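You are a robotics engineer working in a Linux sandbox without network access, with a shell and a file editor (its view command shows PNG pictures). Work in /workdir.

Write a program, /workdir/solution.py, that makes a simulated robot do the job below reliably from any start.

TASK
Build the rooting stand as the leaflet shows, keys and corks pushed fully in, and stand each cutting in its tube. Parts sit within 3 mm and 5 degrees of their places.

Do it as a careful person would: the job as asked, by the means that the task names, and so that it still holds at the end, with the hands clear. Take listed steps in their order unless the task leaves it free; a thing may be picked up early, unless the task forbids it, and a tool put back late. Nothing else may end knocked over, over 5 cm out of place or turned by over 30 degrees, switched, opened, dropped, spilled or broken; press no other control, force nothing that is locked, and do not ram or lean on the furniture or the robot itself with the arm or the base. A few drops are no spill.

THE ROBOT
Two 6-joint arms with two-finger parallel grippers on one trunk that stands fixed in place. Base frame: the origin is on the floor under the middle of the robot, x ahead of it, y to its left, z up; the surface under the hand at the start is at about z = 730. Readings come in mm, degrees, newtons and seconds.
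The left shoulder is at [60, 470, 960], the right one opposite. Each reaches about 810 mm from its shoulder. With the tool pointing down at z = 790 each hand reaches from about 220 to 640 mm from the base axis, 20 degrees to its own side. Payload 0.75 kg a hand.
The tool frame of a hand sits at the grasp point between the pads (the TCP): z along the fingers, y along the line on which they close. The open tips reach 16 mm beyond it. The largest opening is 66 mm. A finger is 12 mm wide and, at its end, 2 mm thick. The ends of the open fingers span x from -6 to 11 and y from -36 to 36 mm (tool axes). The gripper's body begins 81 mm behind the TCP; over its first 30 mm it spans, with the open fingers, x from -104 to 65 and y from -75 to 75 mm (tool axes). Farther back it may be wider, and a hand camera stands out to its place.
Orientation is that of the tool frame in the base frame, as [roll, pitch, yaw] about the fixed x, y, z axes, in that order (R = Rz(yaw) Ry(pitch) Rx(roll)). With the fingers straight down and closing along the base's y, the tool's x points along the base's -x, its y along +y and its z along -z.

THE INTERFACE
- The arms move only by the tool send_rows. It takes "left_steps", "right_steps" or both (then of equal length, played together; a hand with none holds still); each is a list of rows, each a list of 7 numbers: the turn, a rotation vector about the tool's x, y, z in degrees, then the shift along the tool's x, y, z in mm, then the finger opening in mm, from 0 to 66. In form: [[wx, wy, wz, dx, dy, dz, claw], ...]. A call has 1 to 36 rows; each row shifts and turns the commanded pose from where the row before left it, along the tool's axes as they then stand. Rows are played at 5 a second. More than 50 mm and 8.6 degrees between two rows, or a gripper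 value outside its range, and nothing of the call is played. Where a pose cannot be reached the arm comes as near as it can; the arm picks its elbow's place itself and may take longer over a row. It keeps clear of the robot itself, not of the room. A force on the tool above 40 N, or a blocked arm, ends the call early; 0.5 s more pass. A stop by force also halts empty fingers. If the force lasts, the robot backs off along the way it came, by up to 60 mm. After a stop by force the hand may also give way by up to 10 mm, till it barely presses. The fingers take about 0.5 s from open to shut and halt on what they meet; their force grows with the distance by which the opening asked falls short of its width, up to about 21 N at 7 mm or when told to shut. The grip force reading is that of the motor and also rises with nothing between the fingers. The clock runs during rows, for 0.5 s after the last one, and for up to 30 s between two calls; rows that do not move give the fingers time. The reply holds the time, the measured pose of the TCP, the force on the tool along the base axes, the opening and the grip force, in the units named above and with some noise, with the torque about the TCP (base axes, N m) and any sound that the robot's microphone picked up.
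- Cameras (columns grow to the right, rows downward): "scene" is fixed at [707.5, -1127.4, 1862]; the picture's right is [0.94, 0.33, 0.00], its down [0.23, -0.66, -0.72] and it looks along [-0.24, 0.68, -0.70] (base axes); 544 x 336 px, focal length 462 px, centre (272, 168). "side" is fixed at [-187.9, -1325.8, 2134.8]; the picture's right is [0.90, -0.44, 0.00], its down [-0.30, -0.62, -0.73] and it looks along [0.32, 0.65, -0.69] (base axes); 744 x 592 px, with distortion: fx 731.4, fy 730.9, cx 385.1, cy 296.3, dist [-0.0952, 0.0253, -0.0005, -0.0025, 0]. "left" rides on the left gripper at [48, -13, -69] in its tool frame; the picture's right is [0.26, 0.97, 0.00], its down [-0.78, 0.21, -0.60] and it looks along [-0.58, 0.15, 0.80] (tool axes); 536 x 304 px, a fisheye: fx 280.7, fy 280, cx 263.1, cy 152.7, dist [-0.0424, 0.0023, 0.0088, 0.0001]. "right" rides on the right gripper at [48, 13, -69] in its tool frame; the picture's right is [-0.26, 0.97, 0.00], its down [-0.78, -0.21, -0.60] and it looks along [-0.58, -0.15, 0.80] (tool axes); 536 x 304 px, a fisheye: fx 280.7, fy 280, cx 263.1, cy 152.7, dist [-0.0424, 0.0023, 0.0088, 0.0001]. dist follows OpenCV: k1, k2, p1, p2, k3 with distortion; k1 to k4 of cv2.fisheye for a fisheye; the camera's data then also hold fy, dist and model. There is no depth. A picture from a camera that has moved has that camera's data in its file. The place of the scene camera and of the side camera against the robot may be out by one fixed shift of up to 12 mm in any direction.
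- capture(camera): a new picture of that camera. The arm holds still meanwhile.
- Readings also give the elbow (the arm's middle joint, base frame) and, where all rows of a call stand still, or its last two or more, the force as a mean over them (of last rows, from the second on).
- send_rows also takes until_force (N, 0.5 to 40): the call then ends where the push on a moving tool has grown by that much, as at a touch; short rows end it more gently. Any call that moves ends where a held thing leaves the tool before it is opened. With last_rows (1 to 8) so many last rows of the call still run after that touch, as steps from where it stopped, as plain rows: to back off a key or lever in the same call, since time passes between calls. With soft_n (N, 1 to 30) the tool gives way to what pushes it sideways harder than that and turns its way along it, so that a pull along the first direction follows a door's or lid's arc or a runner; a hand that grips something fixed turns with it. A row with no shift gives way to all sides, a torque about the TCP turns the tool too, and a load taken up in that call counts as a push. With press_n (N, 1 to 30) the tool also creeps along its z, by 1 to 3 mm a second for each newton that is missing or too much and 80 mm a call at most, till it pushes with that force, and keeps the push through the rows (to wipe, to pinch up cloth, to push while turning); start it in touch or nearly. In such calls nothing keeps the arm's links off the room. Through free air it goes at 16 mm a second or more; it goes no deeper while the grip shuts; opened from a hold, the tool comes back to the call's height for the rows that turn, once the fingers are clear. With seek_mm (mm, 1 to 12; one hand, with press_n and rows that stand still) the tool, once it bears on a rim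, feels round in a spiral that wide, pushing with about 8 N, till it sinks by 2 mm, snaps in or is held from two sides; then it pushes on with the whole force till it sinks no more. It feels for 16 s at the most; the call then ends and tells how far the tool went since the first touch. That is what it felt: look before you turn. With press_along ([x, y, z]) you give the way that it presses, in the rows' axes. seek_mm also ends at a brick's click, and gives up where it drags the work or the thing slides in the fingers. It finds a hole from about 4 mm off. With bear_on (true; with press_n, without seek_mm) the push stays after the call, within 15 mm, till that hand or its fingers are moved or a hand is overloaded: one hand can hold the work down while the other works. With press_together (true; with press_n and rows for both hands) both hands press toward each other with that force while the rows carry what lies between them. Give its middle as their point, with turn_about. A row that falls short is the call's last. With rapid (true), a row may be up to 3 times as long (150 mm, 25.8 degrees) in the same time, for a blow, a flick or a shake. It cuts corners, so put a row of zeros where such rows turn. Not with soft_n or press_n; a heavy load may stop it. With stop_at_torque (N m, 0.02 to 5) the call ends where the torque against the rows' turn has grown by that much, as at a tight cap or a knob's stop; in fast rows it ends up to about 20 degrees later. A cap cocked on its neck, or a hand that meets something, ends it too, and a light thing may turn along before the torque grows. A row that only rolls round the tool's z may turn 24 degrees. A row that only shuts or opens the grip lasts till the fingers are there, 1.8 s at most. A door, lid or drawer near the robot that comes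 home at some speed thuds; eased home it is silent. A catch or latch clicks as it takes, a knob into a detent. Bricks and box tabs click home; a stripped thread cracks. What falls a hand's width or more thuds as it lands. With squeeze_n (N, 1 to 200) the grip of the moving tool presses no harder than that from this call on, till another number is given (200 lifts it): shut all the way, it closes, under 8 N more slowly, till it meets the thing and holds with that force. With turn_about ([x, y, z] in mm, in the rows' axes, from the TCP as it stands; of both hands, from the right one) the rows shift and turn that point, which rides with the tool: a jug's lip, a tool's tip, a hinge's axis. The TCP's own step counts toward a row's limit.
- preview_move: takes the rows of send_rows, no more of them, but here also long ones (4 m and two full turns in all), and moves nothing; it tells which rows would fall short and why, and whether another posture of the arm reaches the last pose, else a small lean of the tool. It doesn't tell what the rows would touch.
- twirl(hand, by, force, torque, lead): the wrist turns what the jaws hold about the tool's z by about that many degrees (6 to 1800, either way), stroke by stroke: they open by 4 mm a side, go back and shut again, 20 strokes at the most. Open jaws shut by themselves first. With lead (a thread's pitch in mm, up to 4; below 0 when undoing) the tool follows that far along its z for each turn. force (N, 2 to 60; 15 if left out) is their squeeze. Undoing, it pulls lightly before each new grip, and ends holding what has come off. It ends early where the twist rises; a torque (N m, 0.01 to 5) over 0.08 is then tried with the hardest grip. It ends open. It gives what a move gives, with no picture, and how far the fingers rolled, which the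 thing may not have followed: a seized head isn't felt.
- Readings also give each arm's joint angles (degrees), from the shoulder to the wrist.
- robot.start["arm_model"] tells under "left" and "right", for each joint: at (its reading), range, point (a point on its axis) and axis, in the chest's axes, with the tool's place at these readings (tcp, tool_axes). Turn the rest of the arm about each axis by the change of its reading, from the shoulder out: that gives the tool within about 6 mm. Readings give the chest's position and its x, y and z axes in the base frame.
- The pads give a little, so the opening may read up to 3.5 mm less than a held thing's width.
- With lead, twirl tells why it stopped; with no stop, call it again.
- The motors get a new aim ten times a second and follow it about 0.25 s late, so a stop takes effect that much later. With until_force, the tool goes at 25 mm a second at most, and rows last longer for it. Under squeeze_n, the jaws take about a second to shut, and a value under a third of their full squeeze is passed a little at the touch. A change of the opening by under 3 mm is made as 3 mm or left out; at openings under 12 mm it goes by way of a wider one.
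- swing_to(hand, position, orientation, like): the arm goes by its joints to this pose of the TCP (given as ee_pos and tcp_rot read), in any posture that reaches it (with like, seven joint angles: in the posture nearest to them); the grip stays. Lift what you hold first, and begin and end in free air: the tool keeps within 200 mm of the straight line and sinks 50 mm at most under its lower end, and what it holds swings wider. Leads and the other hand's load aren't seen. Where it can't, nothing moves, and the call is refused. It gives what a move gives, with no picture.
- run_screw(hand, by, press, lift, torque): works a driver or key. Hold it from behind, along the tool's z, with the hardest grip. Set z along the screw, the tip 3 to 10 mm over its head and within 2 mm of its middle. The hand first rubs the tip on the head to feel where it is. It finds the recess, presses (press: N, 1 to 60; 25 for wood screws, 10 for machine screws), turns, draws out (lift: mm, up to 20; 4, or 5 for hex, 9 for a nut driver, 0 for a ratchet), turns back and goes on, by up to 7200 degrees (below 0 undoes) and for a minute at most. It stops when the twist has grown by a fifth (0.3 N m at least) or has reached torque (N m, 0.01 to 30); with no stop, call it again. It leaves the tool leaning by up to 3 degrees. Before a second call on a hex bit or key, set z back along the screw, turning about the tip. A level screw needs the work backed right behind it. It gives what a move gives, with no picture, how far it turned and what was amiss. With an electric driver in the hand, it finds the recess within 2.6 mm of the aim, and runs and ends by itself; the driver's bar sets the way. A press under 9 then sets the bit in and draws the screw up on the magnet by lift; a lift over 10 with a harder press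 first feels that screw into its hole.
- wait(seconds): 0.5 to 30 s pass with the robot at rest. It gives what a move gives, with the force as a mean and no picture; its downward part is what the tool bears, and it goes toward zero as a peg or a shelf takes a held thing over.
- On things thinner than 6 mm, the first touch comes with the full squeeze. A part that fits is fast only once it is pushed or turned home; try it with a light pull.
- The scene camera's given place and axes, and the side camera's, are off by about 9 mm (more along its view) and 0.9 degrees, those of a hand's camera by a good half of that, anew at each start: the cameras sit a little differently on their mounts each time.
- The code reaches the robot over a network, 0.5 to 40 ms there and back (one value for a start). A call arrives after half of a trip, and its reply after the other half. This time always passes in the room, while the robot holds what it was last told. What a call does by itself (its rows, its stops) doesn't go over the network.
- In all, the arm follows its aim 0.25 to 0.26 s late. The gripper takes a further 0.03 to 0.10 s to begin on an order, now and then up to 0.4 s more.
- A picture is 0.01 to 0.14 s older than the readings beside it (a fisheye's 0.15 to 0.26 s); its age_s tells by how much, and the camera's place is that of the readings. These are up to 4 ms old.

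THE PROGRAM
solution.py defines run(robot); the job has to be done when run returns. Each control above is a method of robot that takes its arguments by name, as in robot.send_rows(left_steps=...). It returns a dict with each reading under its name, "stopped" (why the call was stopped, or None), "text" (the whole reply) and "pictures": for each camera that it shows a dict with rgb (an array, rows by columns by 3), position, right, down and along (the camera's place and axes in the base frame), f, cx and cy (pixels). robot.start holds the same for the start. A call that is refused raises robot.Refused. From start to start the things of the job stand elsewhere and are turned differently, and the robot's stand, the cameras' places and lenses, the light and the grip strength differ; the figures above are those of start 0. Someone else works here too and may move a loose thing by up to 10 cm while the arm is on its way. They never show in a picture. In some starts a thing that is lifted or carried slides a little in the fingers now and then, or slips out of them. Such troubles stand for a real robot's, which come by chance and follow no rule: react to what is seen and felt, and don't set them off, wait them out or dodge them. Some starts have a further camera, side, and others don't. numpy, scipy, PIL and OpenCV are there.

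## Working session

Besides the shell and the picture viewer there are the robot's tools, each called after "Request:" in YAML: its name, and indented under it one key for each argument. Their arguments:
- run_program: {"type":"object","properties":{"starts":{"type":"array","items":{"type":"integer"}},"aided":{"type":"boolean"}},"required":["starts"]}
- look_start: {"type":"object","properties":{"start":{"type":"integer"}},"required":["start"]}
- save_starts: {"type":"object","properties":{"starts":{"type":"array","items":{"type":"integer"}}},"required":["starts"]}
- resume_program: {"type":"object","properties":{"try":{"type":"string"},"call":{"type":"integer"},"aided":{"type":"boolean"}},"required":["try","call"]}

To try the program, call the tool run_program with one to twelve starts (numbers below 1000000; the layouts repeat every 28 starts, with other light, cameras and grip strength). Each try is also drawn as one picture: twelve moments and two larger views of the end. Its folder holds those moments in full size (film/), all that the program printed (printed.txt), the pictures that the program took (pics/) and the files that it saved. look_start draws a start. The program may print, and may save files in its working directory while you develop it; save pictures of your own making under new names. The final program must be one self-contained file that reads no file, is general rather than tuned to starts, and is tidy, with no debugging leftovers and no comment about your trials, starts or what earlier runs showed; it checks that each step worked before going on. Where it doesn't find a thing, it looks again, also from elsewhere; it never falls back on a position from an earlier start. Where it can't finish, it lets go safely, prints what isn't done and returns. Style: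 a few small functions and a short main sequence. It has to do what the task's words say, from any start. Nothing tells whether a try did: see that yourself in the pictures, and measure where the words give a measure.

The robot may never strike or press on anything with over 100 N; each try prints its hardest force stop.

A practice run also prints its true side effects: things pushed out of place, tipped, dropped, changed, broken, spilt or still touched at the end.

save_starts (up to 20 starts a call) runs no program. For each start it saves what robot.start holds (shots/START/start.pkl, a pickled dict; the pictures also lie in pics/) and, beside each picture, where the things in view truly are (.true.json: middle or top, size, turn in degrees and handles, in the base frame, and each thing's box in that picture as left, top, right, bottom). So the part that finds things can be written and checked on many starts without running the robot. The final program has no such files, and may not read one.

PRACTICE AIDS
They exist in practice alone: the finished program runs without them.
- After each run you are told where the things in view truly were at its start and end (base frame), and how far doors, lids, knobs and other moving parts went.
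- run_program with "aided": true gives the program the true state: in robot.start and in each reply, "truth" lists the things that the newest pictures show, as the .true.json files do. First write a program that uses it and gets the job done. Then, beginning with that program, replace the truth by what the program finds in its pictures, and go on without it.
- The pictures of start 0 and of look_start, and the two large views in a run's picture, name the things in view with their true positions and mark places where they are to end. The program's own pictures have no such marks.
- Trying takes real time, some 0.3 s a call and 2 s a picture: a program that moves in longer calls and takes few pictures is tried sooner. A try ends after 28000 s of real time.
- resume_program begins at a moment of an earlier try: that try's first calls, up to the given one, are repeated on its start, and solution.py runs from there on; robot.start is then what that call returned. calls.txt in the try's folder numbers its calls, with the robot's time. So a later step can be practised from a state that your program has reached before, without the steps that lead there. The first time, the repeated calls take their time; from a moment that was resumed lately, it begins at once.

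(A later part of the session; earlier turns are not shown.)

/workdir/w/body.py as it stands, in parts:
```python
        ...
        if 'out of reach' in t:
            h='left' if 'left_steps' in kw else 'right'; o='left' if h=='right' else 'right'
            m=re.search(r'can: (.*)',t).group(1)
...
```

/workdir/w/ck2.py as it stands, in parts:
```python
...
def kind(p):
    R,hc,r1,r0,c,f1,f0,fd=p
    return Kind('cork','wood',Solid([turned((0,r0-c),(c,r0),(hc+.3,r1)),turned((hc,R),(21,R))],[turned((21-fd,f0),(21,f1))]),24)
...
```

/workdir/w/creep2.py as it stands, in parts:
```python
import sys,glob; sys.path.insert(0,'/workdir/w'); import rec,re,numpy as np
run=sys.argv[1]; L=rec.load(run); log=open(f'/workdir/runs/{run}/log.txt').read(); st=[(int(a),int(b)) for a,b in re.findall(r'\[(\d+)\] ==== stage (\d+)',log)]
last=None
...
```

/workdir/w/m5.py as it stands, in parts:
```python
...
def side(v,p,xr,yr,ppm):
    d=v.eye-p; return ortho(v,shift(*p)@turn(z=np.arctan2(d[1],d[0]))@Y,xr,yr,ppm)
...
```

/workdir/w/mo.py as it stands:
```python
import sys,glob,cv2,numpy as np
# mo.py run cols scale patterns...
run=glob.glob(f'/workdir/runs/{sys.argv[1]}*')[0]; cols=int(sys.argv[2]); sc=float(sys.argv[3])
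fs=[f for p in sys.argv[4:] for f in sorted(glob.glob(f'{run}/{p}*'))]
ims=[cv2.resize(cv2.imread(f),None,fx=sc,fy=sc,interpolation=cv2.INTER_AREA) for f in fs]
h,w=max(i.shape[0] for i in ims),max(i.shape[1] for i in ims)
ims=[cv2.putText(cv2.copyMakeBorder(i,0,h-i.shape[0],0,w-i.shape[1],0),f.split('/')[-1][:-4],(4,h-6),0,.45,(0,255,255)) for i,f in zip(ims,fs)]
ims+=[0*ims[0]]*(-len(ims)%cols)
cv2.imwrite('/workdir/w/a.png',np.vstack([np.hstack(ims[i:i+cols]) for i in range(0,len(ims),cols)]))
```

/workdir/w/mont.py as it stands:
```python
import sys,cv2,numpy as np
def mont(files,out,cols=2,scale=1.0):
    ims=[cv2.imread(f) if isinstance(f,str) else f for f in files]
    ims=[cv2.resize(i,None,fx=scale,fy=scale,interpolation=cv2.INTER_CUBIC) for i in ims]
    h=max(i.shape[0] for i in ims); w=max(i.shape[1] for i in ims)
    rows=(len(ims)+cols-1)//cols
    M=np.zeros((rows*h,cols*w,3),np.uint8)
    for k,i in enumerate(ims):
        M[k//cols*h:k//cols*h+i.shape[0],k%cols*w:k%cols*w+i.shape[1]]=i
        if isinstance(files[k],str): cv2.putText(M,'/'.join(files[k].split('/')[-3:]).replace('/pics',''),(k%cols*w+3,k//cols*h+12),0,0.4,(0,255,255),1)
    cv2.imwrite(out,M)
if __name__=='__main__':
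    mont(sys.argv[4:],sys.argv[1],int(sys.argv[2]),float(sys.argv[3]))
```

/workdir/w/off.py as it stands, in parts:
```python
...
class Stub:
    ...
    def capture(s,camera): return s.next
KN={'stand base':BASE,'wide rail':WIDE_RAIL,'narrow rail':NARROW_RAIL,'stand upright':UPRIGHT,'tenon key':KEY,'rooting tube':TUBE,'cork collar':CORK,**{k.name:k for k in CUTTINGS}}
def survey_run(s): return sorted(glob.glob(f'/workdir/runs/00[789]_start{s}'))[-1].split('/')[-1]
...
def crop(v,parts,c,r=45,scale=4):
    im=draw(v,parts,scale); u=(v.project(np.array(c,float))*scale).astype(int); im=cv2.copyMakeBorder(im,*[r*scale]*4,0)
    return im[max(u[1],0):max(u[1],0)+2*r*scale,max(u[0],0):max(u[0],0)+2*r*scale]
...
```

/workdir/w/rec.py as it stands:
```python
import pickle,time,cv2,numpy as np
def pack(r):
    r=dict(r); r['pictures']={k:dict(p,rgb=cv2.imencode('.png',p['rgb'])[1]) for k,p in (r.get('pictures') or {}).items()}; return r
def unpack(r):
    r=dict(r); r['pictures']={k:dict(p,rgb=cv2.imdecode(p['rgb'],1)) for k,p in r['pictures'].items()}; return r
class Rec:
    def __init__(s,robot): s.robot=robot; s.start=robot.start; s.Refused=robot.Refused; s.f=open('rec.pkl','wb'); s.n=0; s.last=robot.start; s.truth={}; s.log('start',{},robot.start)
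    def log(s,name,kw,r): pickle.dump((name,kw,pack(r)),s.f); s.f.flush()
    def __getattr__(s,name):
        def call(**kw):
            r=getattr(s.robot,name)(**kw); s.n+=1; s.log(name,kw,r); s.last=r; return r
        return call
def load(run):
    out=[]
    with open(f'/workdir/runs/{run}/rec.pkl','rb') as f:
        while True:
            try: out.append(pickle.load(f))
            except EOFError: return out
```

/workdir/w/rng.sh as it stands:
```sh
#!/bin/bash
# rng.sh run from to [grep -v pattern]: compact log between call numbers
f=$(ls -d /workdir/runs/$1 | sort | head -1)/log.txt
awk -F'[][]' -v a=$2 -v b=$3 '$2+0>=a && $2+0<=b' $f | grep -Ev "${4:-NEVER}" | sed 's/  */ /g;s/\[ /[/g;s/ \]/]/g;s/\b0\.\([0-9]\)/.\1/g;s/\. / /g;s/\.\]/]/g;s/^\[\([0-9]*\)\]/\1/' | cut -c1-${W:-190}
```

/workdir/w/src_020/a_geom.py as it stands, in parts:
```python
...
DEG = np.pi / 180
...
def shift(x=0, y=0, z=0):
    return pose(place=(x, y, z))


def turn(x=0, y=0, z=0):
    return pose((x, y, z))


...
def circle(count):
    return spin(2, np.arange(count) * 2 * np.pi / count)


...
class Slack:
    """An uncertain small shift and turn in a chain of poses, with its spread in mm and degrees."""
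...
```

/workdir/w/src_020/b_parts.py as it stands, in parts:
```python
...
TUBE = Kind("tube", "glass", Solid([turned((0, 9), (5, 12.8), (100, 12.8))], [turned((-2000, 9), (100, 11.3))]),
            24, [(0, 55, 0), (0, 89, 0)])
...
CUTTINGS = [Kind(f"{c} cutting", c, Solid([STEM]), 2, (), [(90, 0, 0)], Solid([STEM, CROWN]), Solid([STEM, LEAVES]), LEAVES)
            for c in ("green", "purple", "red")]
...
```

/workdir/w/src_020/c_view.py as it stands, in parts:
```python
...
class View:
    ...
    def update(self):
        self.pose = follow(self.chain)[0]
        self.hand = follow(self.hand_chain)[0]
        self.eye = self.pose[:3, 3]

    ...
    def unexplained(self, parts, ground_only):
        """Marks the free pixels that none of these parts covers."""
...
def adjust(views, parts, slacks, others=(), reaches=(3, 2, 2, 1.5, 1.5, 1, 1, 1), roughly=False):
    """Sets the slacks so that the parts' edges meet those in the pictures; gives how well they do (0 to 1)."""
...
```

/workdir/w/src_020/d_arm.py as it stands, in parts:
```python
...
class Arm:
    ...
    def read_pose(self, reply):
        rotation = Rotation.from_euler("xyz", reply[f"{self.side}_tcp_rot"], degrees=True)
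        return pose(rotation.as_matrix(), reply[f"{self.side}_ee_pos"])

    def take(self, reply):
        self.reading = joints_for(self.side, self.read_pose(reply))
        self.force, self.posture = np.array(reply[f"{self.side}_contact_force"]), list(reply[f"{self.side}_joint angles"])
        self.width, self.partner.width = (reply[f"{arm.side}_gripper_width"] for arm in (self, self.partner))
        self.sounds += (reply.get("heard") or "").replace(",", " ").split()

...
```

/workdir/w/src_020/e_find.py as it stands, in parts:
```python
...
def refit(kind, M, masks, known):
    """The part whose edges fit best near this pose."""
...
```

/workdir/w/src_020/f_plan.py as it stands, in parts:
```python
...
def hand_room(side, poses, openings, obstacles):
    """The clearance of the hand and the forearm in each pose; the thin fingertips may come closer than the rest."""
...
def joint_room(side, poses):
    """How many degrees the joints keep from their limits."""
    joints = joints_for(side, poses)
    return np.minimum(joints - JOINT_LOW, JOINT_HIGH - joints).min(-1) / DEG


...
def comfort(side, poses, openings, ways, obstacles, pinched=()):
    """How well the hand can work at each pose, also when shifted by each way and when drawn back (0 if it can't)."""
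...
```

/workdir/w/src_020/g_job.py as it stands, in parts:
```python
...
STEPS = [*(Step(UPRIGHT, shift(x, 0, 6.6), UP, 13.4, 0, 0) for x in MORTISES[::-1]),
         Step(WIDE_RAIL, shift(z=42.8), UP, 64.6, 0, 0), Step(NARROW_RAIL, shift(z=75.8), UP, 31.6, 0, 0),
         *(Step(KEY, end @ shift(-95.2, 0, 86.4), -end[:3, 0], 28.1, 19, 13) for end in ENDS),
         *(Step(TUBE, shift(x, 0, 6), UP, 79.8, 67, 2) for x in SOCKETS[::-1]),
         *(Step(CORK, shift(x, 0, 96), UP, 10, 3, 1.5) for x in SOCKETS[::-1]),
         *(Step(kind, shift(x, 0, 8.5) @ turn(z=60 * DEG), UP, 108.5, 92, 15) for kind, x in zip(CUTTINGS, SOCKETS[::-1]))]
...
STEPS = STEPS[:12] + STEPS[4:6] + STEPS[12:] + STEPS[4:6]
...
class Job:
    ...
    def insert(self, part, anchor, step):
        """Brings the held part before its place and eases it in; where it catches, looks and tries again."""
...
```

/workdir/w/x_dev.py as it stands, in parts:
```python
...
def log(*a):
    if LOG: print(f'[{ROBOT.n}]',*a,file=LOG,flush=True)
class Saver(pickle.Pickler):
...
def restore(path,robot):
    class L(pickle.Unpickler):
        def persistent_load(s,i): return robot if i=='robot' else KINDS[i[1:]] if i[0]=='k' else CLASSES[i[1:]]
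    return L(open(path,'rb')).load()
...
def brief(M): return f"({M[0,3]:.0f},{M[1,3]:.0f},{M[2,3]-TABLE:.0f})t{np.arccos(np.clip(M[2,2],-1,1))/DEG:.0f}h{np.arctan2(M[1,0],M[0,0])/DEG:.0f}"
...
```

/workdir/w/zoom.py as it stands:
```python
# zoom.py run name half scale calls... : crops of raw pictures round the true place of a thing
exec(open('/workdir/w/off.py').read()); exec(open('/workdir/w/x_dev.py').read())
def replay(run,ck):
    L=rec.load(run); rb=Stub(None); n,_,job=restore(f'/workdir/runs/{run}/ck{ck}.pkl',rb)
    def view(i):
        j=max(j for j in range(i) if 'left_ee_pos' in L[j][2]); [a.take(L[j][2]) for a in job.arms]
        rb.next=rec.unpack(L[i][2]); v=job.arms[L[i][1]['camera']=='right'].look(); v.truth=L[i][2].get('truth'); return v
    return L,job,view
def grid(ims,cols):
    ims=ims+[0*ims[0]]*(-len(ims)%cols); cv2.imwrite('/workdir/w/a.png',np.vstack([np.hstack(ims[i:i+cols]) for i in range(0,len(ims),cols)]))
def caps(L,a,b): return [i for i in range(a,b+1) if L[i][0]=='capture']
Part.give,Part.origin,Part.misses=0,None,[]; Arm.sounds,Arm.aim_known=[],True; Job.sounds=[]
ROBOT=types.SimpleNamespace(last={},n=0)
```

```bash
cd /workdir; cat > w/creep3.py <<'E'
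exec(open('/workdir/w/off.py').read()); import re
np.set_printoptions(precision=1)
def state(T):
    b=[t for t in T if t['name']=='stand base']
    if not b: return {}
    a=np.radians(b[0]['yaw']); u=np.array([np.cos(a),np.sin(a),0]); u*=np.sign(u[0]); o={'b':np.array(b[0]['centre'][:2]),'u':u}
    for t in T:
        c=np.subtract(t['centre'],b[0]['centre']); x=c@u
        if abs(x)>120 or abs(np.cross(c,u)[2])>8: continue
        if t['name']=='tenon key': o['K'+'NF'[int(x>0)]]=abs(x)-95.2
    return o
for d in sorted(glob.glob('/workdir/runs/020_*')):
    run=d.split('/')[-1]; L=rec.load(run); log=open(d+'/log.txt').read()
    for m in re.finditer(r'\[(\d+)\]   grip 0 (2[78]\.\d).*\n.*grip (39|40).*\n.*grip 0 ',log):
        i=int(m[1]); B={}; A={}
        for j in range(i-22,i): B.update(state(L[j][2].get('truth') or []) if L[j][0]=='capture' else {})
        for j in range(i+12,i+3,-1): A.update(state(L[j][2].get('truth') or []) if L[j][0]=='capture' else {})
        h='left' if 'left_steps' in L[i][1] else 'right'; P=[np.array(L[j][2][h+'_ee_pos']) for j in range(i-1,i+4)]; F=[np.array(L[j][2][h+'_contact_force']) for j in range(i-1,i+4)]
        R=Rotation.from_euler('xyz',L[i][2][h+'_tcp_rot'],degrees=True).as_matrix(); e='NF'[int((P[0][:2]-B['b'])@B['u'][:2]>0)]; o='FN'[e=='F']
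        print(run[-2:],i,e,h[0],f"lean {np.arccos(-R[2,2])/DEG:3.0f} open {L[i-1][2][h+'_gripper_width']:.0f} own {B.get('K'+e,np.nan):4.1f}>{A.get('K'+e,np.nan):4.1f} other {B.get('K'+o,np.nan):4.1f}>{A.get('K'+o,np.nan):4.1f} base",A['b']-B['b'],'hand',np.array([(p-P[0])@B['u'] for p in P[1:]]),'F',np.array([(f-F[0])@B['u'] for f in F[1:]]))
E
python3 w/creep3.py
```

```text
56 298 N r lean   1 open 66 own 11.8> 0.2 other  nan> nan base [0. 0.] hand [0.1 1.2 0.5 0.6] F [1.5 4.6 5.5 3.7]
56 358 F l lean  20 open 64 own 11.0>-0.2 other  2.4> 2.4 base [0. 0.] hand [1.7 1.6 1.9 2.2] F [ 0.2 -1.5  0.3  2.1]
56 719 N r lean   1 open 44 own  1.9> 0.5 other  2.9> 2.0 base [0. 0.] hand [ 0.5 -0.1  0.1  0.2] F [-1.2 -4.6  0.4 -5.2]
56 743 F l lean  20 open 44 own  2.0> 0.7 other  0.5> 1.0 base [0. 0.] hand [-0.2 -0.4 -0.2 -0.3] F [-2.  -0.7 -0.6 -3.2]
56 949 N r lean  21 open 42 own  1.0> 0.7 other  0.2> 1.5 base [0. 0.] hand [0.9 0.8 0.9 1.2] F [ 6.   4.6  5.6 13.1]
59 335 N r lean   2 open 66 own 18.1> 0.6 other  nan> nan base [0. 0.] hand [1.9 1.3 1.8 1.6] F [ 2.4 -2.2 -3.2  4.5]
59 402 F l lean  23 open 66 own 18.4> 0.6 other  1.9>-0.3 base [1. 0.] hand [-1.2  0.2 -1.9 -0.8] F [1.5 1.4 0.5 2. ]
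59 824 F l lean  23 open 44 own  2.8> 0.1 other -0.8> 0.6 base [0. 0.] hand [-0.1  0.3 -0.2  0.4] F [0.6 2.5 1.5 2.9]
59 1017 N r lean  60 open 42 own  0.6> 0.1 other  1.0> 6.4 base [1. 1.] hand [-0.4  0.9 -0.1 -0.6] F [ 1.8 10.1  6.   5. ]
63 336 N r lean   2 open 66 own 12.3> 0.2 other  nan> nan base [0. 0.] hand [0.3 0.5 0.6 0.5] F [6.  8.4 8.7 2.6]
63 407 F l lean  20 open 66 own 15.4> 0.7 other  1.5> 1.5 base [0. 0.] hand [1.1 1.  1.5 1.6] F [0.8 1.1 1.1 0.3]
63 812 F l lean  20 open 46 own  3.4> 1.0 other -0.3> 2.4 base [0. 0.] hand [0.4 0.3 0.1 1. ] F [ 0.4  1.6 -0.4  1.8]
63 1093 N r lean  58 open 45 own  2.4> 0.2 other  0.2> 1.0 base [0. 1.] hand [0.1 0.1 0.3 0.7] F [3.5 4.3 4.7 6.6]Traceback (most recent call last):
  File "/workdir/w/creep3.py", line 17, in <module>
    for j in range(i+12,i+3,-1): A.update(state(L[j][2].get('truth') or []) if L[j][0]=='capture' else {})
                                                                               ~^^^
IndexError: list index out of range
```

```bash
cd /workdir; cat > w/k1.py <<'E'
exec(open('/workdir/w/zoom.py').read())
for s in (56,59,63,65,71,73,80,83):
    n,_,job=restore(f'/workdir/runs/020_start{s}/ck20.pkl',Stub(None)); B=job.base.pose
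    print(s,brief(B),[ (p.kind.name[:3],round(np.arctan2(*(inv(B)@p.pose)[1::-1,0])/DEG)%180) for p in job.parts if p.kind in CUTTINGS])
    for step in STEPS[4:6]:
      for opening in (44,36):
        pinch=B@step.place@shift(-8,0,11.5)@turn(z=np.pi/2); A=np.radians([-88,-75,-60,-40,-20,0,20,40,60,75,88])
        leans=np.array([shift(z=5*abs(np.sin(a)))@turn(y=np.pi+a) for a in A]); P=(pinch@leans[:,None]@circle(2)@shift(-4.5,0,-13)).reshape(-1,4,4)
        for arm in job.arms:
            c=comfort(arm.side,P,np.full(len(P),opening),[],job.parts).reshape(-1,2).max(1); jr=joint_room(arm.side,P).reshape(-1,2); hr=hand_room(arm.side,P,np.full(len(P),opening),job.parts).reshape(-1,2)
            if opening==44 and step is STEPS[5] and s in(56,59): print('   ',arm.side[0],'jr',jr.max(1).round(),'hr',np.where(jr>0,hr,-99).max(1).round())
            print('  ','near' if step is STEPS[4] else 'far ',opening,arm.side[0],' '.join(f'{x:.2f}'[1:] if x else '  -' for x in c))
E
python3 w/k1.py | head -60
```

```text
56 (345,20,0)t0h29 [('gre', 40), ('pur', 60), ('red', 60)]
   near 44 l   -   -   -   -   -   - .11   -   -   -   -
   near 44 r .02 .08 .34   -   -   - .21 .25   -   -   -
   near 36 l   -   -   -   -   -   - .28   -   -   -   -
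   near 36 r .02 .08 .34 .01   -   - .53 .24   -   -   -
    l jr [-26. -23. -12.   3.  30.  22.  -6.  -8. -22. -33. -41.] hr [-99. -99. -99.  -1. -15. -13. -99. -99. -99. -99. -99.]
   far  44 l   -   -   -   -   -   -   -   -   -   -   -
    r jr [-17. -14. -10.  -6.  -6.  -6.  -6.  -6.  -4.  -9. -20.] hr [-99. -99. -99. -99. -99. -99. -99. -99. -99. -99. -99.]
   far  44 r   -   -   -   -   -   -   -   -   -   -   -
   far  36 l   -   -   -   -   -   -   -   -   -   -   -
   far  36 r   -   -   -   -   -   -   -   -   -   -   -
59 (354,20,-2)t0h29 [('gre', 60), ('pur', 60), ('red', 60)]
   near 44 l   -   -   -   -   -   - .02   -   -   -   -
   near 44 r .02 .07 .30   -   -   - .06 .19   -   -   -
   near 36 l   -   -   -   -   -   - .07   -   -   -   -
   near 36 r .02 .07 .30   -   -   - .17 .19   -   -   -
    l jr [-25. -22. -10.   4.  31.  21.  -6.  -7. -22. -32. -40.] hr [-99. -99. -99.  -4. -12. -12. -99. -99. -99. -99. -99.]
   far  44 l   -   -   -   -   -   -   -   -   -   -   -
    r jr [-17. -14. -10.  -6.  -6.  -6.  -6.  -6. -11. -15. -20.] hr [-99. -99. -99. -99. -99. -99. -99. -99. -99. -99. -99.]
   far  44 r   -   -   -   -   -   -   -   -   -   -   -
   far  36 l   -   -   -   -   -   -   -   -   -   -   -
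   far  36 r   -   -   -   -   -   -   -   -   -   -   -
63 (349,19,-1)t0h30 [('gre', 40), ('pur', 60), ('red', 60)]
   near 44 l   -   -   -   -   -   - .03   -   -   -   -
   near 44 r .01 .07 .32   -   -   - .06 .23   -   -   -
   near 36 l   -   -   -   -   -   - .10   -   -   -   -
   near 36 r .01 .07 .31 .01   -   - .19 .23   -   -   -
   far  44 l   -   -   - .02   -   -   -   -   -   -   -
   far  44 r   -   -   -   -   -   -   -   -   -   -   -
   far  36 l   -   -   - .01   -   -   -   -   -   -   -
   far  36 r   -   -   -   -   -   -   -   -   -   -   -
65 (294,-15,-2)t0h33 [('gre', 60), ('pur', 60), ('red', 60)]
   near 44 l   -   -   -   -   -   -   -   -   -   -   -
   near 44 r .04 .08 .34   -   -   -   -   -   -   -   -
   near 36 l   -   -   -   -   -   -   -   -   -   -   -
   near 36 r .03 .08 .34   -   -   -   -   -   -   -   -
   far  44 l   -   -   -   -   -   -   -   -   -   -   -
   far  44 r   -   -   -   -   -   -   - .40 .30 .15 .01
   far  36 l   -   -   -   -   -   -   -   -   -   -   -
   far  36 r   -   -   -   -   -   - .05 .38 .30 .15 .01
71 (347,16,-2)t0h30 [('pur', 60), ('red', 60), ('gre', 60)]
   near 44 l   -   -   -   -   -   - .07   -   -   -   -
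   near 44 r .01 .08 .33   -   -   - .12 .24   -   -   -
   near 36 l   -   -   -   -   -   - .24   -   -   -   -
   near 36 r .01 .08 .33   -   -   - .42 .23   -   -   -
   far  44 l   -   -   -   -   -   -   -   -   -   -   -
   far  44 r   -   -   -   -   -   -   -   -   -   -   -
   far  36 l   -   -   - .00   -   -   -   -   -   -   -
   far  36 r   -   -   -   -   -   -   -   -   -   -   -
73 (390,16,-1)t0h30 [('gre', 60), ('pur', 60), ('red', 97)]
   near 44 l   -   -   -   -   -   -   -   -   -   -   -
   near 44 r .04 .08 .34 .06   -   -   - .00   -   -   -
   near 36 l   -   -   -   -   - .00   -   -   -   -   -
   near 36 r .04 .08 .34 .20 .08 .00   - .05   -   -   -
   far  44 l   -   -   -   -   -   -   -   -   -   -   -
   far  44 r   -   -   -   -   -   -   -   -   -   -   -
   far  36 l   -   -   -   -   -   -   -   -   -   -   -
   far  36 r   -   -   -   -   -   -   -   -   -   -   -
80 (348,25,-1)t0h30 [('gre', 60), ('pur', 60), ('red', 60)]
   near 44 l   -   -   -   -   -   - .19   -   -   -   -
```

```bash
cd /workdir; cat > w/k1.py <<'E'
exec(open('/workdir/w/zoom.py').read())
for s,ck in ((56,20),(59,20),(63,20),(65,20),(71,20),(73,20),(80,20),(83,20),(56,14),(73,14),(65,14)):
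    n,_,job=restore(f'/workdir/runs/020_start{s}/ck{ck}.pkl',Stub(None)); B=job.base.pose
    for step in STEPS[4:6]:
      o=f"{s} {ck} {'near' if step is STEPS[4] else 'far '}"
      for tilt in (0,-10,10,-20,20):
        opening=42
        pinch=B@step.place@shift(-8,0,11.5)@turn(y=tilt*DEG)@turn(z=np.pi/2); A=np.radians([-75,-60,-45,-30,-15,0,15,30,45,60,75])
        leans=np.array([shift(z=5*abs(np.sin(a)))@turn(y=np.pi+a) for a in A]); P=(pinch@leans[:,None]@circle(2)@shift(-4.5,0,-13)).reshape(-1,4,4)
        c=np.array([comfort(arm.side,P,np.full(len(P),opening),[],job.parts).reshape(-1,2).max(1) for arm in job.arms]); i,j=np.unravel_index(c.argmax(),c.shape)
        o+=f" | {tilt}: {'lr'[i]}{A[j]/DEG:4.0f} {c.max():.2f}"
      print(o)
E
python3 w/k1.py | head -60
```

```text
56 20 near | 0: l  30 0.54 | -10: l  15 0.80 | 10: r -60 0.13 | -20: r   0 0.76 | 20: r -45 0.11
56 20 far  | 0: l -45 0.02 | -10: l -45 0.08 | 10: r  45 0.14 | -20: l -45 0.43 | 20: r  45 0.12
59 20 near | 0: l  30 0.42 | -10: l  15 0.78 | 10: r -60 0.12 | -20: r   0 0.76 | 20: r -60 0.10
59 20 far  | 0: l -45 0.01 | -10: l -60 0.18 | 10: r  45 0.10 | -20: l   0 0.60 | 20: r  45 0.09
63 20 near | 0: l  30 0.47 | -10: l  15 0.78 | 10: r -60 0.14 | -20: r   0 0.75 | 20: r -60 0.11
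63 20 far  | 0: l -45 0.08 | -10: l -45 0.35 | 10: r  45 0.10 | -20: l -45 0.56 | 20: r  45 0.09
65 20 near | 0: r -60 0.34 | -10: r -60 0.23 | 10: r -60 0.16 | -20: r -60 0.00 | 20: r -60 0.14
65 20 far  | 0: r  45 0.38 | -10: r  45 0.45 | 10: r  45 0.15 | -20: l   0 0.68 | 20: r  45 0.09
71 20 near | 0: l  30 0.52 | -10: l  15 0.83 | 10: r -60 0.16 | -20: r   0 0.76 | 20: r -60 0.13
71 20 far  | 0: l -45 0.01 | -10: l -45 0.27 | 10: r  45 0.09 | -20: l   0 0.54 | 20: r  45 0.07
73 20 near | 0: r -60 0.34 | -10: r -15 0.87 | 10: r -60 0.13 | -20: r   0 0.80 | 20: r -60 0.11
73 20 far  | 0: l -45 0.02 | -10: l -60 0.50 | 10: l -75 0.00 | -20: l -15 0.71 | 20: r  45 0.07
80 20 near | 0: l  30 0.55 | -10: l  15 0.84 | 10: r -60 0.14 | -20: r   0 0.81 | 20: r -60 0.12
80 20 far  | 0: l -45 0.02 | -10: l -45 0.25 | 10: r  45 0.07 | -20: l   0 0.50 | 20: r  45 0.04
83 20 near | 0: l  30 0.43 | -10: l  15 0.75 | 10: r -60 0.16 | -20: l   0 0.71 | 20: r -60 0.15
83 20 far  | 0: l -45 0.03 | -10: l -45 0.27 | 10: l -75 0.00 | -20: l   0 0.72 | 20: r  45 0.05
56 14 near | 0: r   0 0.58 | -10: r   0 0.90 | 10: r -30 0.28 | -20: r   0 0.83 | 20: r -60 0.11
56 14 far  | 0: l -15 0.58 | -10: l -15 0.78 | 10: r  30 0.17 | -20: l -15 0.68 | 20: r  45 0.14
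73 14 near | 0: r   0 0.60 | -10: r   0 0.89 | 10: r -30 0.28 | -20: r   0 0.80 | 20: r -45 0.13
73 14 far  | 0: l -15 0.60 | -10: l -15 0.84 | 10: l -30 0.23 | -20: l -15 0.69 | 20: r  45 0.07
65 14 near | 0: r -45 0.43 | -10: r -60 0.23 | 10: r -30 0.28 | -20: r -60 0.01 | 20: r -45 0.12
65 14 far  | 0: l   0 0.58 | -10: l   0 0.80 | 10: r  30 0.23 | -20: l -15 0.69 | 20: r  45 0.12
```

```bash
cd /workdir; sh w/rng.sh 020_start81 470 640 "line|grip|go " | cut -c1-190
```

```text
478 took tube m0.70 comfort .05 w25.6 lean 32 right (621,-104,8)t57h105
487 sight [5.9 -250.2 30.7] z[-49.3 29.2] h-120.2 m0.74 hand [-7.4 -0 7.9] base (447,-187,1)t0h1 .79 TRUE 
493 sight [13 -252.6 20.6] z[-49 29.6] h-120.1 m0.71 hand [-12.4 -.1 8.2] base (447,-188,1)t0h1 .77 TRUE 
507 sight [7.1 -252.8 20.9] z[-50.1 27.6] h-120.5 m0.70 hand [-13.2 -.4 8.7] base (447,-188,1)t0h1 .78 TRUE 
509 aside tube (473,-196,22)t93h-91 TRUE d[9 -3 -2]t90
517 search tube []
523 search tube ['(381,-164,8)t0h83 .67+.32']
529 search tube ['(386,-101,24)t86h-16 .65+.37']
529 located tube (386,-101,24)t86h-16 TRUE d[5 14 -31]t0
529 plan .1191 ('right', '(486,31,13)t90h157')
536 took tube m0.52 comfort .12 w25.6 lean 3 right (387,-100,25)t87h177
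543 sight [129.6 -63.8 38.8] z[-45.5 -34.1] h125.1 m0.51 hand [-60.2 .1 2.4] base (449,-188,-1)t0h1 .76 TRUE 
551 sight [125.2 -66.6 26.1] z[-45.4 -34.9] h127.0 m0.48 hand [-60.1 1.3 1.4] base (449,-188,-0)t0h1 .75 TRUE 
562 sight [124.6 -65.9 27.2] z[-45.4 -34.8] h126.7 m0.50 hand [-59.3 3.3 0] base (449,-189,-1)t0h1 .75 TRUE 
572 sight [117.9 -69.6 23.6] z[-46 -34.1] h126.5 m0.47 hand [-58.9 3.2 .7] base (449,-188,-1)t0h1 .75 TRUE 
584 sight [121.4 -68.3 25.5] z[-45.5 -34.7] h126.6 m0.52 hand [-59.2 3.8 -.1] base (449,-189,-0)t0h1 .76 TRUE 
588 renew True [1.3 1.4 5 .2 -.5 -.1] 
595 sight [-77.5 -212 78] z[32.2 47.3] h146.7 m0.62 hand [40.7 -1.8 6.2] base (447,-188,0)t0h1 .81 TRUE 
609 sight [-70.2 -203 24.6] z[32.7 46.7] h146.9 m0.62 hand [32.1 -1.2 14.1] base (448,-187,0)t0h1 .81 TRUE 
626 sight [-77.1 -211.4 28.6] z[31.1 48] h147.8 m0.65 hand [33 -2 14.5] base (448,-188,0)t0h1 .80 TRUE 
637 search tube ['(381,-173,8)t0h76 .68+.47']
637 located tube (381,-173,8)t0h76 TRUE d[4 0 -0]t0
```

```bash
cd /workdir; python3 w/mo.py 020_start81 3 0.5 'd0487_sight*' 'd0493_sight*' 'd0507_sight*' 'd0529_loc*' ; python3 - <<'E'
import sys; sys.path.insert(0,'/workdir/w'); import rec
L=rec.load('020_start81'); last=None
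for i in range(470,640):
    T=[(tuple(t['centre']),t['tilt']) for t in L[i][2].get('truth') or [] if 'tube' in t['name']]
    if T!=last and L[i][0]=='capture': print(i,sorted(T)); last=T
E
sh w/rng.sh 020_start81 484 512 | cut -c1-150
```

```text
471 [((378.0, -165.0, 788.0), 0), ((380.0, 47.0, 786.0), 0), ((660.0, -101.0, 765.0), 59)]
483 [((378.0, -165.0, 788.0), 0), ((380.0, 47.0, 786.0), 0), ((417.0, -193.0, 762.0), 92)]
492 [((378.0, -165.0, 788.0), 0), ((380.0, 47.0, 786.0), 0), ((420.0, -192.0, 752.0), 91)]
503 [((376.0, -168.0, 789.0), 3), ((380.0, 47.0, 786.0), 0), ((414.0, -195.0, 752.0), 91)]
513 [((378.0, -165.0, 788.0), 0), ((380.0, 47.0, 786.0), 0), ((414.0, -193.0, 751.0), 90)]
540 [((380.0, 47.0, 786.0), 0), ((414.0, -193.0, 751.0), 90), ((455.0, -29.0, 788.0), 3)]
542 [((380.0, 47.0, 786.0), 0), ((414.0, -193.0, 751.0), 90), ((455.0, -29.0, 787.0), 3)]
550 [((380.0, 47.0, 786.0), 0), ((414.0, -193.0, 751.0), 90), ((453.0, -32.0, 780.0), 3)]
559 [((380.0, 47.0, 786.0), 0), ((414.0, -193.0, 751.0), 90), ((453.0, -31.0, 780.0), 3)]
571 [((380.0, 47.0, 786.0), 0), ((414.0, -193.0, 751.0), 90), ((447.0, -39.0, 780.0), 1)]
581 [((380.0, 47.0, 786.0), 0), ((414.0, -193.0, 751.0), 90), ((450.0, -36.0, 780.0), 1)]
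592 [((377.0, -162.0, 833.0), 6), ((380.0, 47.0, 786.0), 0), ((414.0, -193.0, 751.0), 90)]
608 [((378.0, -159.0, 789.0), 6), ((380.0, 47.0, 786.0), 0), ((414.0, -193.0, 751.0), 90)]
623 [((375.0, -170.0, 795.0), 3), ((380.0, 47.0, 786.0), 0), ((414.0, -204.0, 751.0), 90)]
633 [((377.0, -173.0, 788.0), 0), ((380.0, 47.0, 786.0), 0), ((414.0, -204.0, 751.0), 90)]
485 go left [-35 49 54 -44 56 134] err [2.9 -1 .9] 
487 sight [5.9 -250.2 30.7] z[-49.3 29.2] h-120.2 m0.74 hand [-7.4 -0 7.9] base (447,-187,1)t0h1 .79 TRUE 
488 line [-.9 -1.2 -2.3 -.3 .5 -.2] F [-3.1 -2.9 1.5] 
489 line [.1 .6 -.6 -0 .1 .1] F [10.8 9.2 -6.1] 
490 line [.6 1.2 .8 .3 -.1 .1] F [.6 .4 3] 
491 line [.7 1.7 1.8 .3 -.2 .1] F [-1.1 .7 7.3] 
491 grip 66 65.7 
493 sight [13 -252.6 20.6] z[-49 29.6] h-120.1 m0.71 hand [-12.4 -.1 8.2] base (447,-188,1)t0h1 .77 TRUE 
494 line [1.5 .9 .4 .3 -.4 .1] F [8 7.6 -6.4] 
495 line [-.3 -.7 -.9 .2 .3 -.1] F [9.9 9.1 -5.7] 
496 line [1.8 -.3 .8 .1 -.2 -.1] F [-3.5 -4.8 -1.4] 
497 line [-1.6 -1.9 -1.8 -.3 .2 0] F [5.5 5.1 -2] 
498 line [1.8 1.3 1.8 .1 -.3 -0] F [-3.4 -4.1 -2.1] 
499 line [.2 -.3 -0 -.2 0 -.1] F [-.5 -1.1 2.5] 
500 line [-.3 -1 1.3 -.3 .2 -.1] F [-2.8 -2.7 5.1] 
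501 line [-.2 -1 2.5 -.3 .1 0] F [2.7 3.7 7.4] 
501 grip 66 65.7 
502 go left [-36 44 68 -49 49 111] err [-.1 1.9 -2.9] 
505 go left [-82 57 41 43 63 -103] err [-3 -2 1.9] 
507 sight [7.1 -252.8 20.9] z[-50.1 27.6] h-120.5 m0.70 hand [-13.2 -.4 8.7] base (447,-188,1)t0h1 .78 TRUE 
508 grip 35.6 34.6 
509 line [.1 -.9 2.4 .2 -.3 -.1] F [1.2 1.5 -6] 
509 aside tube (473,-196,22)t93h-91 TRUE d[9 -3 -2]t90
510 go left [20 -15 100 -0 85 -0] err [-2.1 1 3] 
511 grip 66 65.7 
512 go right [45 36 78 -11 76 49] err [-1.8 .4 1.9] 
```

View /workdir/w/a.png

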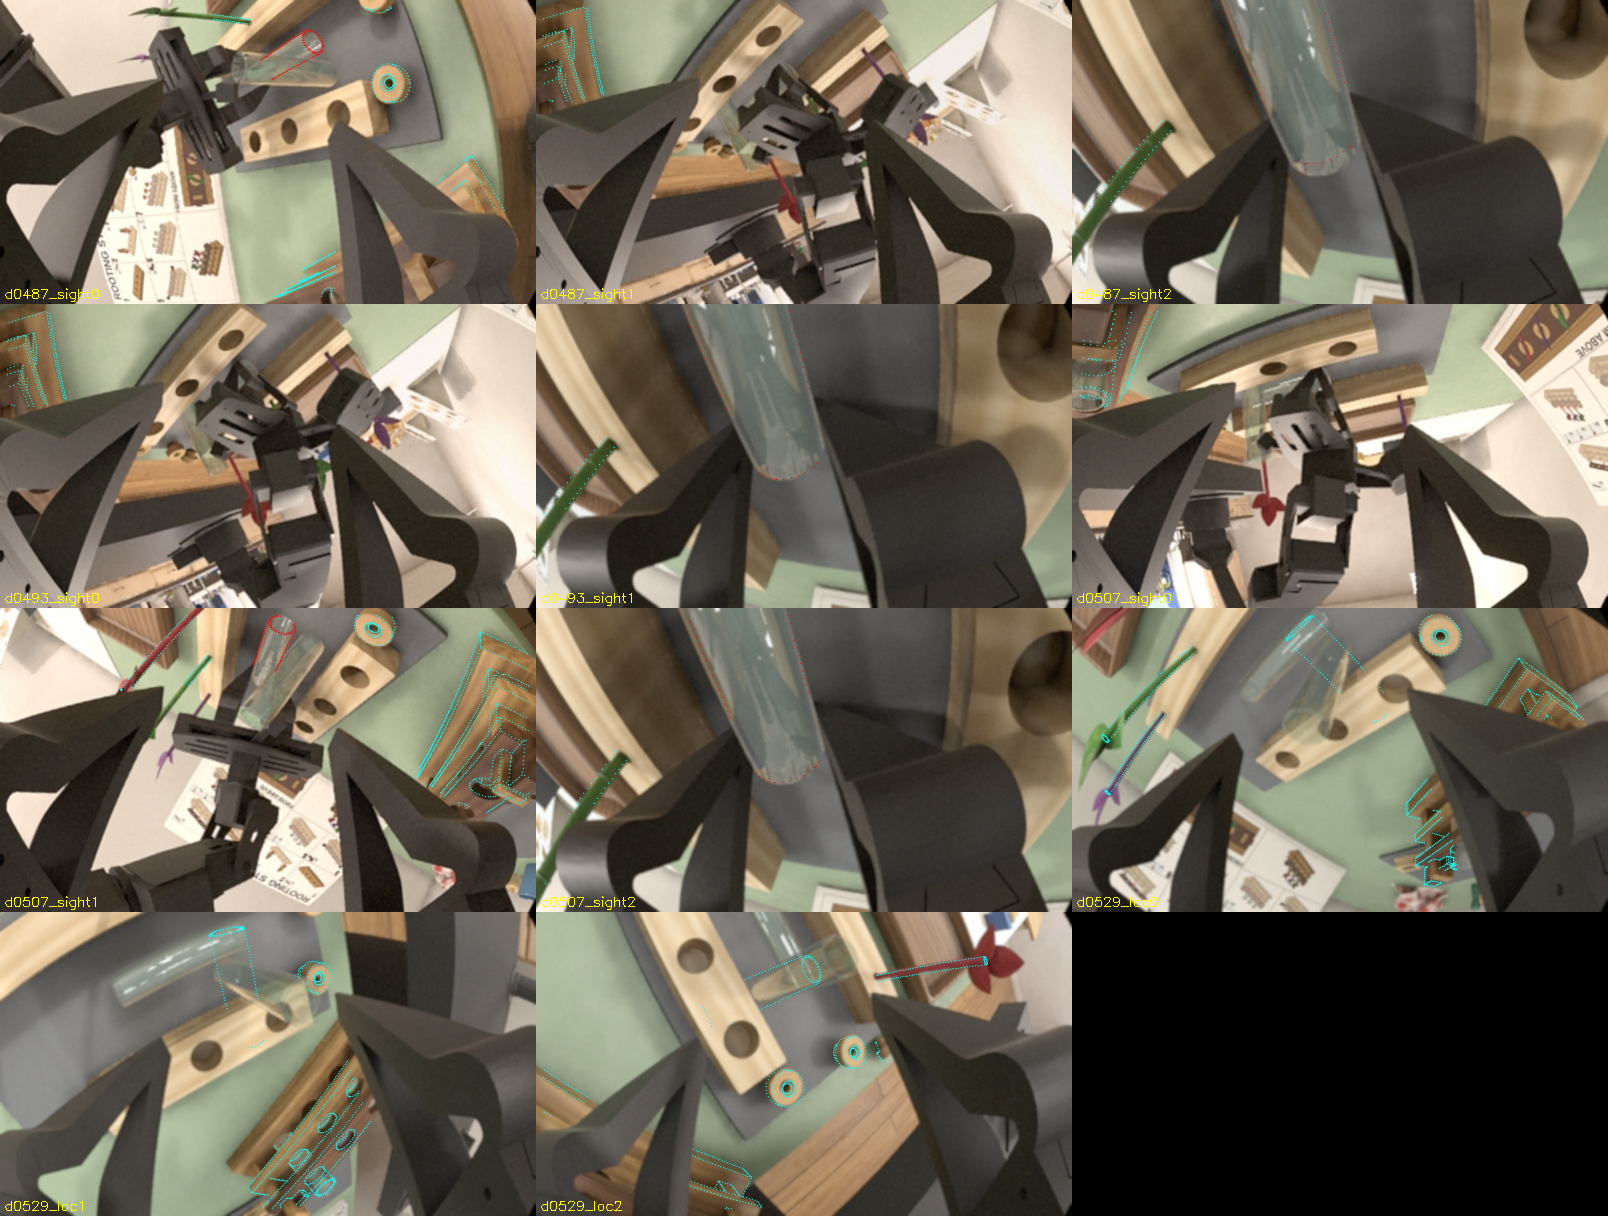

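```bash
cd /workdir; grep -n -E "tube|FAIL" runs/020_start81/log.txt | head -24 | cut -c1-200; for d in runs/020_*; do echo $d $(grep -m1 "search tube" $d/log.txt | cut -c18-200); done; for d in runs/017_*; do echo $d $(grep -m1 "search tube" $d/log.txt | cut -c18-200); done
```

```text
43:[50] search tube ['(620,-103,10)t57h-1 0.71+0.47', '(381,-165,7)t0h-129 0.73+0.34', '(589,-190,8)t0h94 0.68+0.33']
373:[398] search tube []
378:[404] search tube ['(382,-165,5)t0h-21 0.66+0.39']
383:[410] search tube []
384:[410] FAIL the tube isn't to be seen
389:[416] search tube ['(590,-189,6)t0h-108 0.68+0.46']
390:[416] located tube (590,-189,6)t0h-108 TRUE d[ 3. -1. -2.]t0
399:[426] took tube m0.62 comfort 0.55 w25.6 lean 20 right (592,-190,11)t1h132
405:[435] sight [50.4 -0.6 95.9] z[-0.6  0.7] h-134.8 m0.78 hand [-25.4   1.4  91.9] base (340,20,-1)t0h30 0.73 TRUE tube[ 50.   0. 148.]t1 
415:[445] sight [52.7 -0.1 70.6] z[-0.3  0.5] h-135.0 m0.77 hand [-26.    2.3  92.3] base (340,20,-1)t0h30 0.72 TRUE tube[ 52.   1. 124.]t1 
430:[460] checked 0.1 [51.3 -0.4  6.1] z[ 0.4 -0.5] h-134.6 m0.79 base 0.73 TRUE tube[51.  1. 56.]t0 
438:[468] search tube ['(620,-104,10)t58h10 0.65+0.59']
439:[468] located tube (620,-104,10)t58h21 TRUE d[ 2. -3.  2.]t59
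449:[478] took tube m0.70 comfort 0.05 w25.6 lean 32 right (621,-104,8)t57h105
476:[509] aside tube (473,-196,22)t93h-91 TRUE d[ 9. -3. -2.]t90
482:[517] search tube []
487:[523] search tube ['(381,-164,8)t0h83 0.67+0.32']
492:[529] search tube ['(386,-101,24)t86h-16 0.65+0.37']
493:[529] located tube (386,-101,24)t86h-16 TRUE d[  5.  14. -31.]t0
500:[536] took tube m0.52 comfort 0.12 w25.6 lean 3 right (387,-100,25)t87h177
538:[585] FAIL the tube won't go in
582:[637] search tube ['(381,-173,8)t0h76 0.68+0.47']
583:[637] located tube (381,-173,8)t0h76 TRUE d[ 4.  0. -0.]t0
591:[647] took tube m0.65 comfort 0.92 w25.6 lean 10 right (380,-173,8)t0h-180
runs/020_start56 ['(572,-193,7)t0h-92 0.72+0.34', '(524,-200,3)t0h48 0.73+0.34', '(284,-252,5)t0h-28 0.75+0.26']
runs/020_start59 ['(323,-161,9)t0h-129 0.77+0.31', '(601,-116,8)t0h-165 0.69+0.32', '(273,-156,0)t0h-11 0.77+0.23']
runs/020_start63 ['(604,-196,8)t0h-14 0.78+0.40', '(392,-181,8)t0h-38 0.75+0.34', '(307,-201,7)t0h-166 0.81+0.36']
runs/020_start65 ['(728,-324,13)t91h-79 0.74+0.42', '(346,-259,8)t0h-113 0.81+0.37', '(530,-265,8)t0h76 0.76+0.33']
runs/020_start70 ['(513,-154,27)t95h-160 0.70+0.36', '(356,-176,-1)t0h-167 0.80+0.35', '(718,-238,-1)t0h-34 0.78+0.27']
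runs/020_start71 ['(605,-188,8)t47h-15 0.71+0.46', '(482,-189,8)t0h155 0.73+0.34', '(568,-110,7)t0h60 0.71+0.33']
runs/020_start72 ['(591,-139,9)t52h1 0.72+0.39', '(287,84,15)t91h176 0.74+0.43', '(294,-102,7)t0h176 0.73+0.34']
runs/020_start73 ['(328,-146,13)t90h-176 0.78+0.58', '(414,-272,8)t0h45 0.77+0.36', '(480,-265,7)t0h-5 0.77+0.36']
runs/020_start75 ['(335,-25,15)t91h7 0.78+0.55', '(596,-217,7)t0h-40 0.72+0.43', '(402,-133,-2)t0h-119 0.75+0.22']
runs/020_start80 ['(323,-176,8)t0h-162 0.77+0.40', '(277,-115,7)t0h-172 0.76+0.32', '(619,-164,0)t0h-20 0.75+0.32']
runs/020_start81 ['(620,-103,10)t57h-1 0.71+0.47', '(381,-165,7)t0h-129 0.73+0.34', '(589,-190,8)t0h94 0.68+0.33']
runs/020_start83 ['(603,-53,12)t72h-61 0.72+0.43', '(546,-110,7)t0h-114 0.72+0.32', '(487,-79,13)t0h65 0.78+0.18']
runs/017_start30 ['(553,-150,7)t0h-164 0.72+0.35', '(721,-235,14)t91h80 0.74+0.34', '(288,-70,7)t0h65 0.77+0.28']
runs/017_start32 ['(598,-170,8)t0h58 0.67+0.42', '(446,-157,8)t0h-96 0.72+0.35', '(419,-46,20)t91h-12 0.70+0.35']
runs/017_start34 ['(315,122,15)t91h152 0.76+0.52', '(444,-90,8)t0h-1 0.76+0.41', '(601,-58,9)t87h-86 0.74+0.45']
runs/017_start36 ['(584,-262,7)t0h80 0.76+0.34', '(668,-214,12)t59h11 0.73+0.44', '(580,-218,8)t0h-156 0.77+0.34']
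runs/017_start38 ['(468,-210,6)t0h-125 0.78+0.31', '(654,-133,8)t0h77 0.76+0.30', '(682,-276,10)t88h-81 0.78+0.31']
runs/017_start40 ['(600,-241,5)t0h-133 0.75+0.42', '(637,-197,8)t0h27 0.76+0.40', '(427,-262,6)t0h-80 0.75+0.33']
runs/017_start41 ['(382,11,14)t90h-11 0.74+0.50', '(625,-72,11)t57h14 0.74+0.44', '(305,-173,6)t0h-3 0.76+0.24']
runs/017_start46 ['(656,-146,11)t72h11 0.75+0.51', '(598,-91,7)t0h13 0.71+0.34', '(421,-174,7)t0h-126 0.76+0.37']
runs/017_start50 ['(278,-176,7)t0h-111 0.80+0.31', '(568,-95,8)t0h114 0.76+0.32', '(281,18,0)t0h46 0.80+0.29']
runs/017_start51 ['(278,-108,14)t90h-170 0.78+0.51', '(370,-18,24)t96h21 0.74+0.43', '(542,-104,6)t0h-157 0.72+0.30']
```

```bash
cd /workdir; grep -H -E "FAIL|allover" runs/020_*/log.txt | sed 's/runs.020_start//; s/.log.txt//' | grep -v "no room" | cut -c1-120 | head -80
```

```text
56:[883] FAIL the red cutting has slipped out of the fingers
63:[963] FAIL the red cutting has slipped out of the fingers
65:[429] FAIL the key won't go in
70:[758] FAIL the cork won't go in
70:[762] FAIL the arm has no clear way
70:[783] FAIL the cork isn't to be seen
70:[944] FAIL the cork won't go in
70:[1124] FAIL the cork won't go in
70:[1311] FAIL the cork won't go in
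70:[1504] FAIL the cork won't go in
71:[810] FAIL the green cutting isn't to be seen
71:[861] allover green cutting ['(440,-270,9)t2h-24']
71:[879] FAIL the green cutting isn't to be seen
71:[929] allover green cutting ['(440,-272,6)t2h154']
72:[811] FAIL the cork won't go in
72:[923] FAIL the cork won't go in
72:[1077] FAIL the cork won't go in
72:[1205] FAIL the cork won't go in
72:[1326] FAIL the cork won't go in
72:[1442] FAIL the cork won't go in
73:[96] FAIL the base has been moved, or something is in the fingers' way
73:[954] FAIL the red cutting has slipped out of the fingers
75:[604] FAIL the tube has been moved, or something is in the fingers' way
75:[815] FAIL the cork won't go in
75:[1052] FAIL the cork won't go in
75:[1232] FAIL the cork won't go in
75:[1413] FAIL the cork won't go in
75:[1493] FAIL the cork won't go in
75:[1518] FAIL the cork has been moved, or something is in the fingers' way
75:[1543] FAIL the cork isn't to be seen
75:[1599] allover cork ['(335,-380,3)t61h-129']
75:[1770] FAIL the cork won't go in
75:[1860] FAIL the cork won't go in
80:[657] FAIL the cork has been moved, or something is in the fingers' way
80:[670] FAIL the cork has been moved, or something is in the fingers' way
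80:[712] FAIL the cork isn't to be seen
80:[761] allover cork []
80:[761] FAIL the cork has slipped out of the fingers
81:[410] FAIL the tube isn't to be seen
81:[585] FAIL the tube won't go in
81:[733] allover tube []
81:[733] FAIL no tube is to be found
81:[783] allover tube []
81:[783] FAIL no tube is to be found
81:[833] allover tube []
81:[833] FAIL no tube is to be found
81:[883] allover tube []
81:[883] FAIL no tube is to be found
81:[933] allover tube ['(595,425,15)t92h-159']
81:[965] FAIL the tube isn't between the fingers
81:[972] FAIL the tube can't be reached
```

```bash
cd /workdir; cat > w/t1.py <<'E'
exec(open('/workdir/w/zoom.py').read())
L,job,view=replay('020_start81',8); ims=[]
for rng,M in(((393,398),shift(381,-165,738)),((405,410),shift(381,-165,738)),((513,517),shift(467,-196,751)@turn(y=-np.pi/2))):
    views=[view(i) for i in caps(L,*rng)]; others=[p for p in job.parts if p.kind is not TUBE]; masks={v:v.unexplained(others,True) for v in views}
    p=refit(TUBE,M,masks,others); print(brief(p.pose),p.match,p.likeness,[round(adjust([v],[p],[Slack()],others,(1,)),2) for v in views])
    ims+=[crop(v,[p],p.middle,70,3) for v in views]
grid(ims,3)
E
python3 w/t1.py
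```

```text
(382,-166,7)t0h5 0.5954401819350851 0.4057431848087219 [np.float64(0.55), np.float64(0.65), np.float64(0.56)]
(381,-165,8)t0h6 0.6281916204387904 0.39247272334019967 [np.float64(0.67), np.float64(0.62), np.float64(0.56)]
(468,-194,21)t90h93 0.6187257849322064 0.2555287291947155 [np.float64(0.65), np.float64(0.58), np.float64(0.56)]
```

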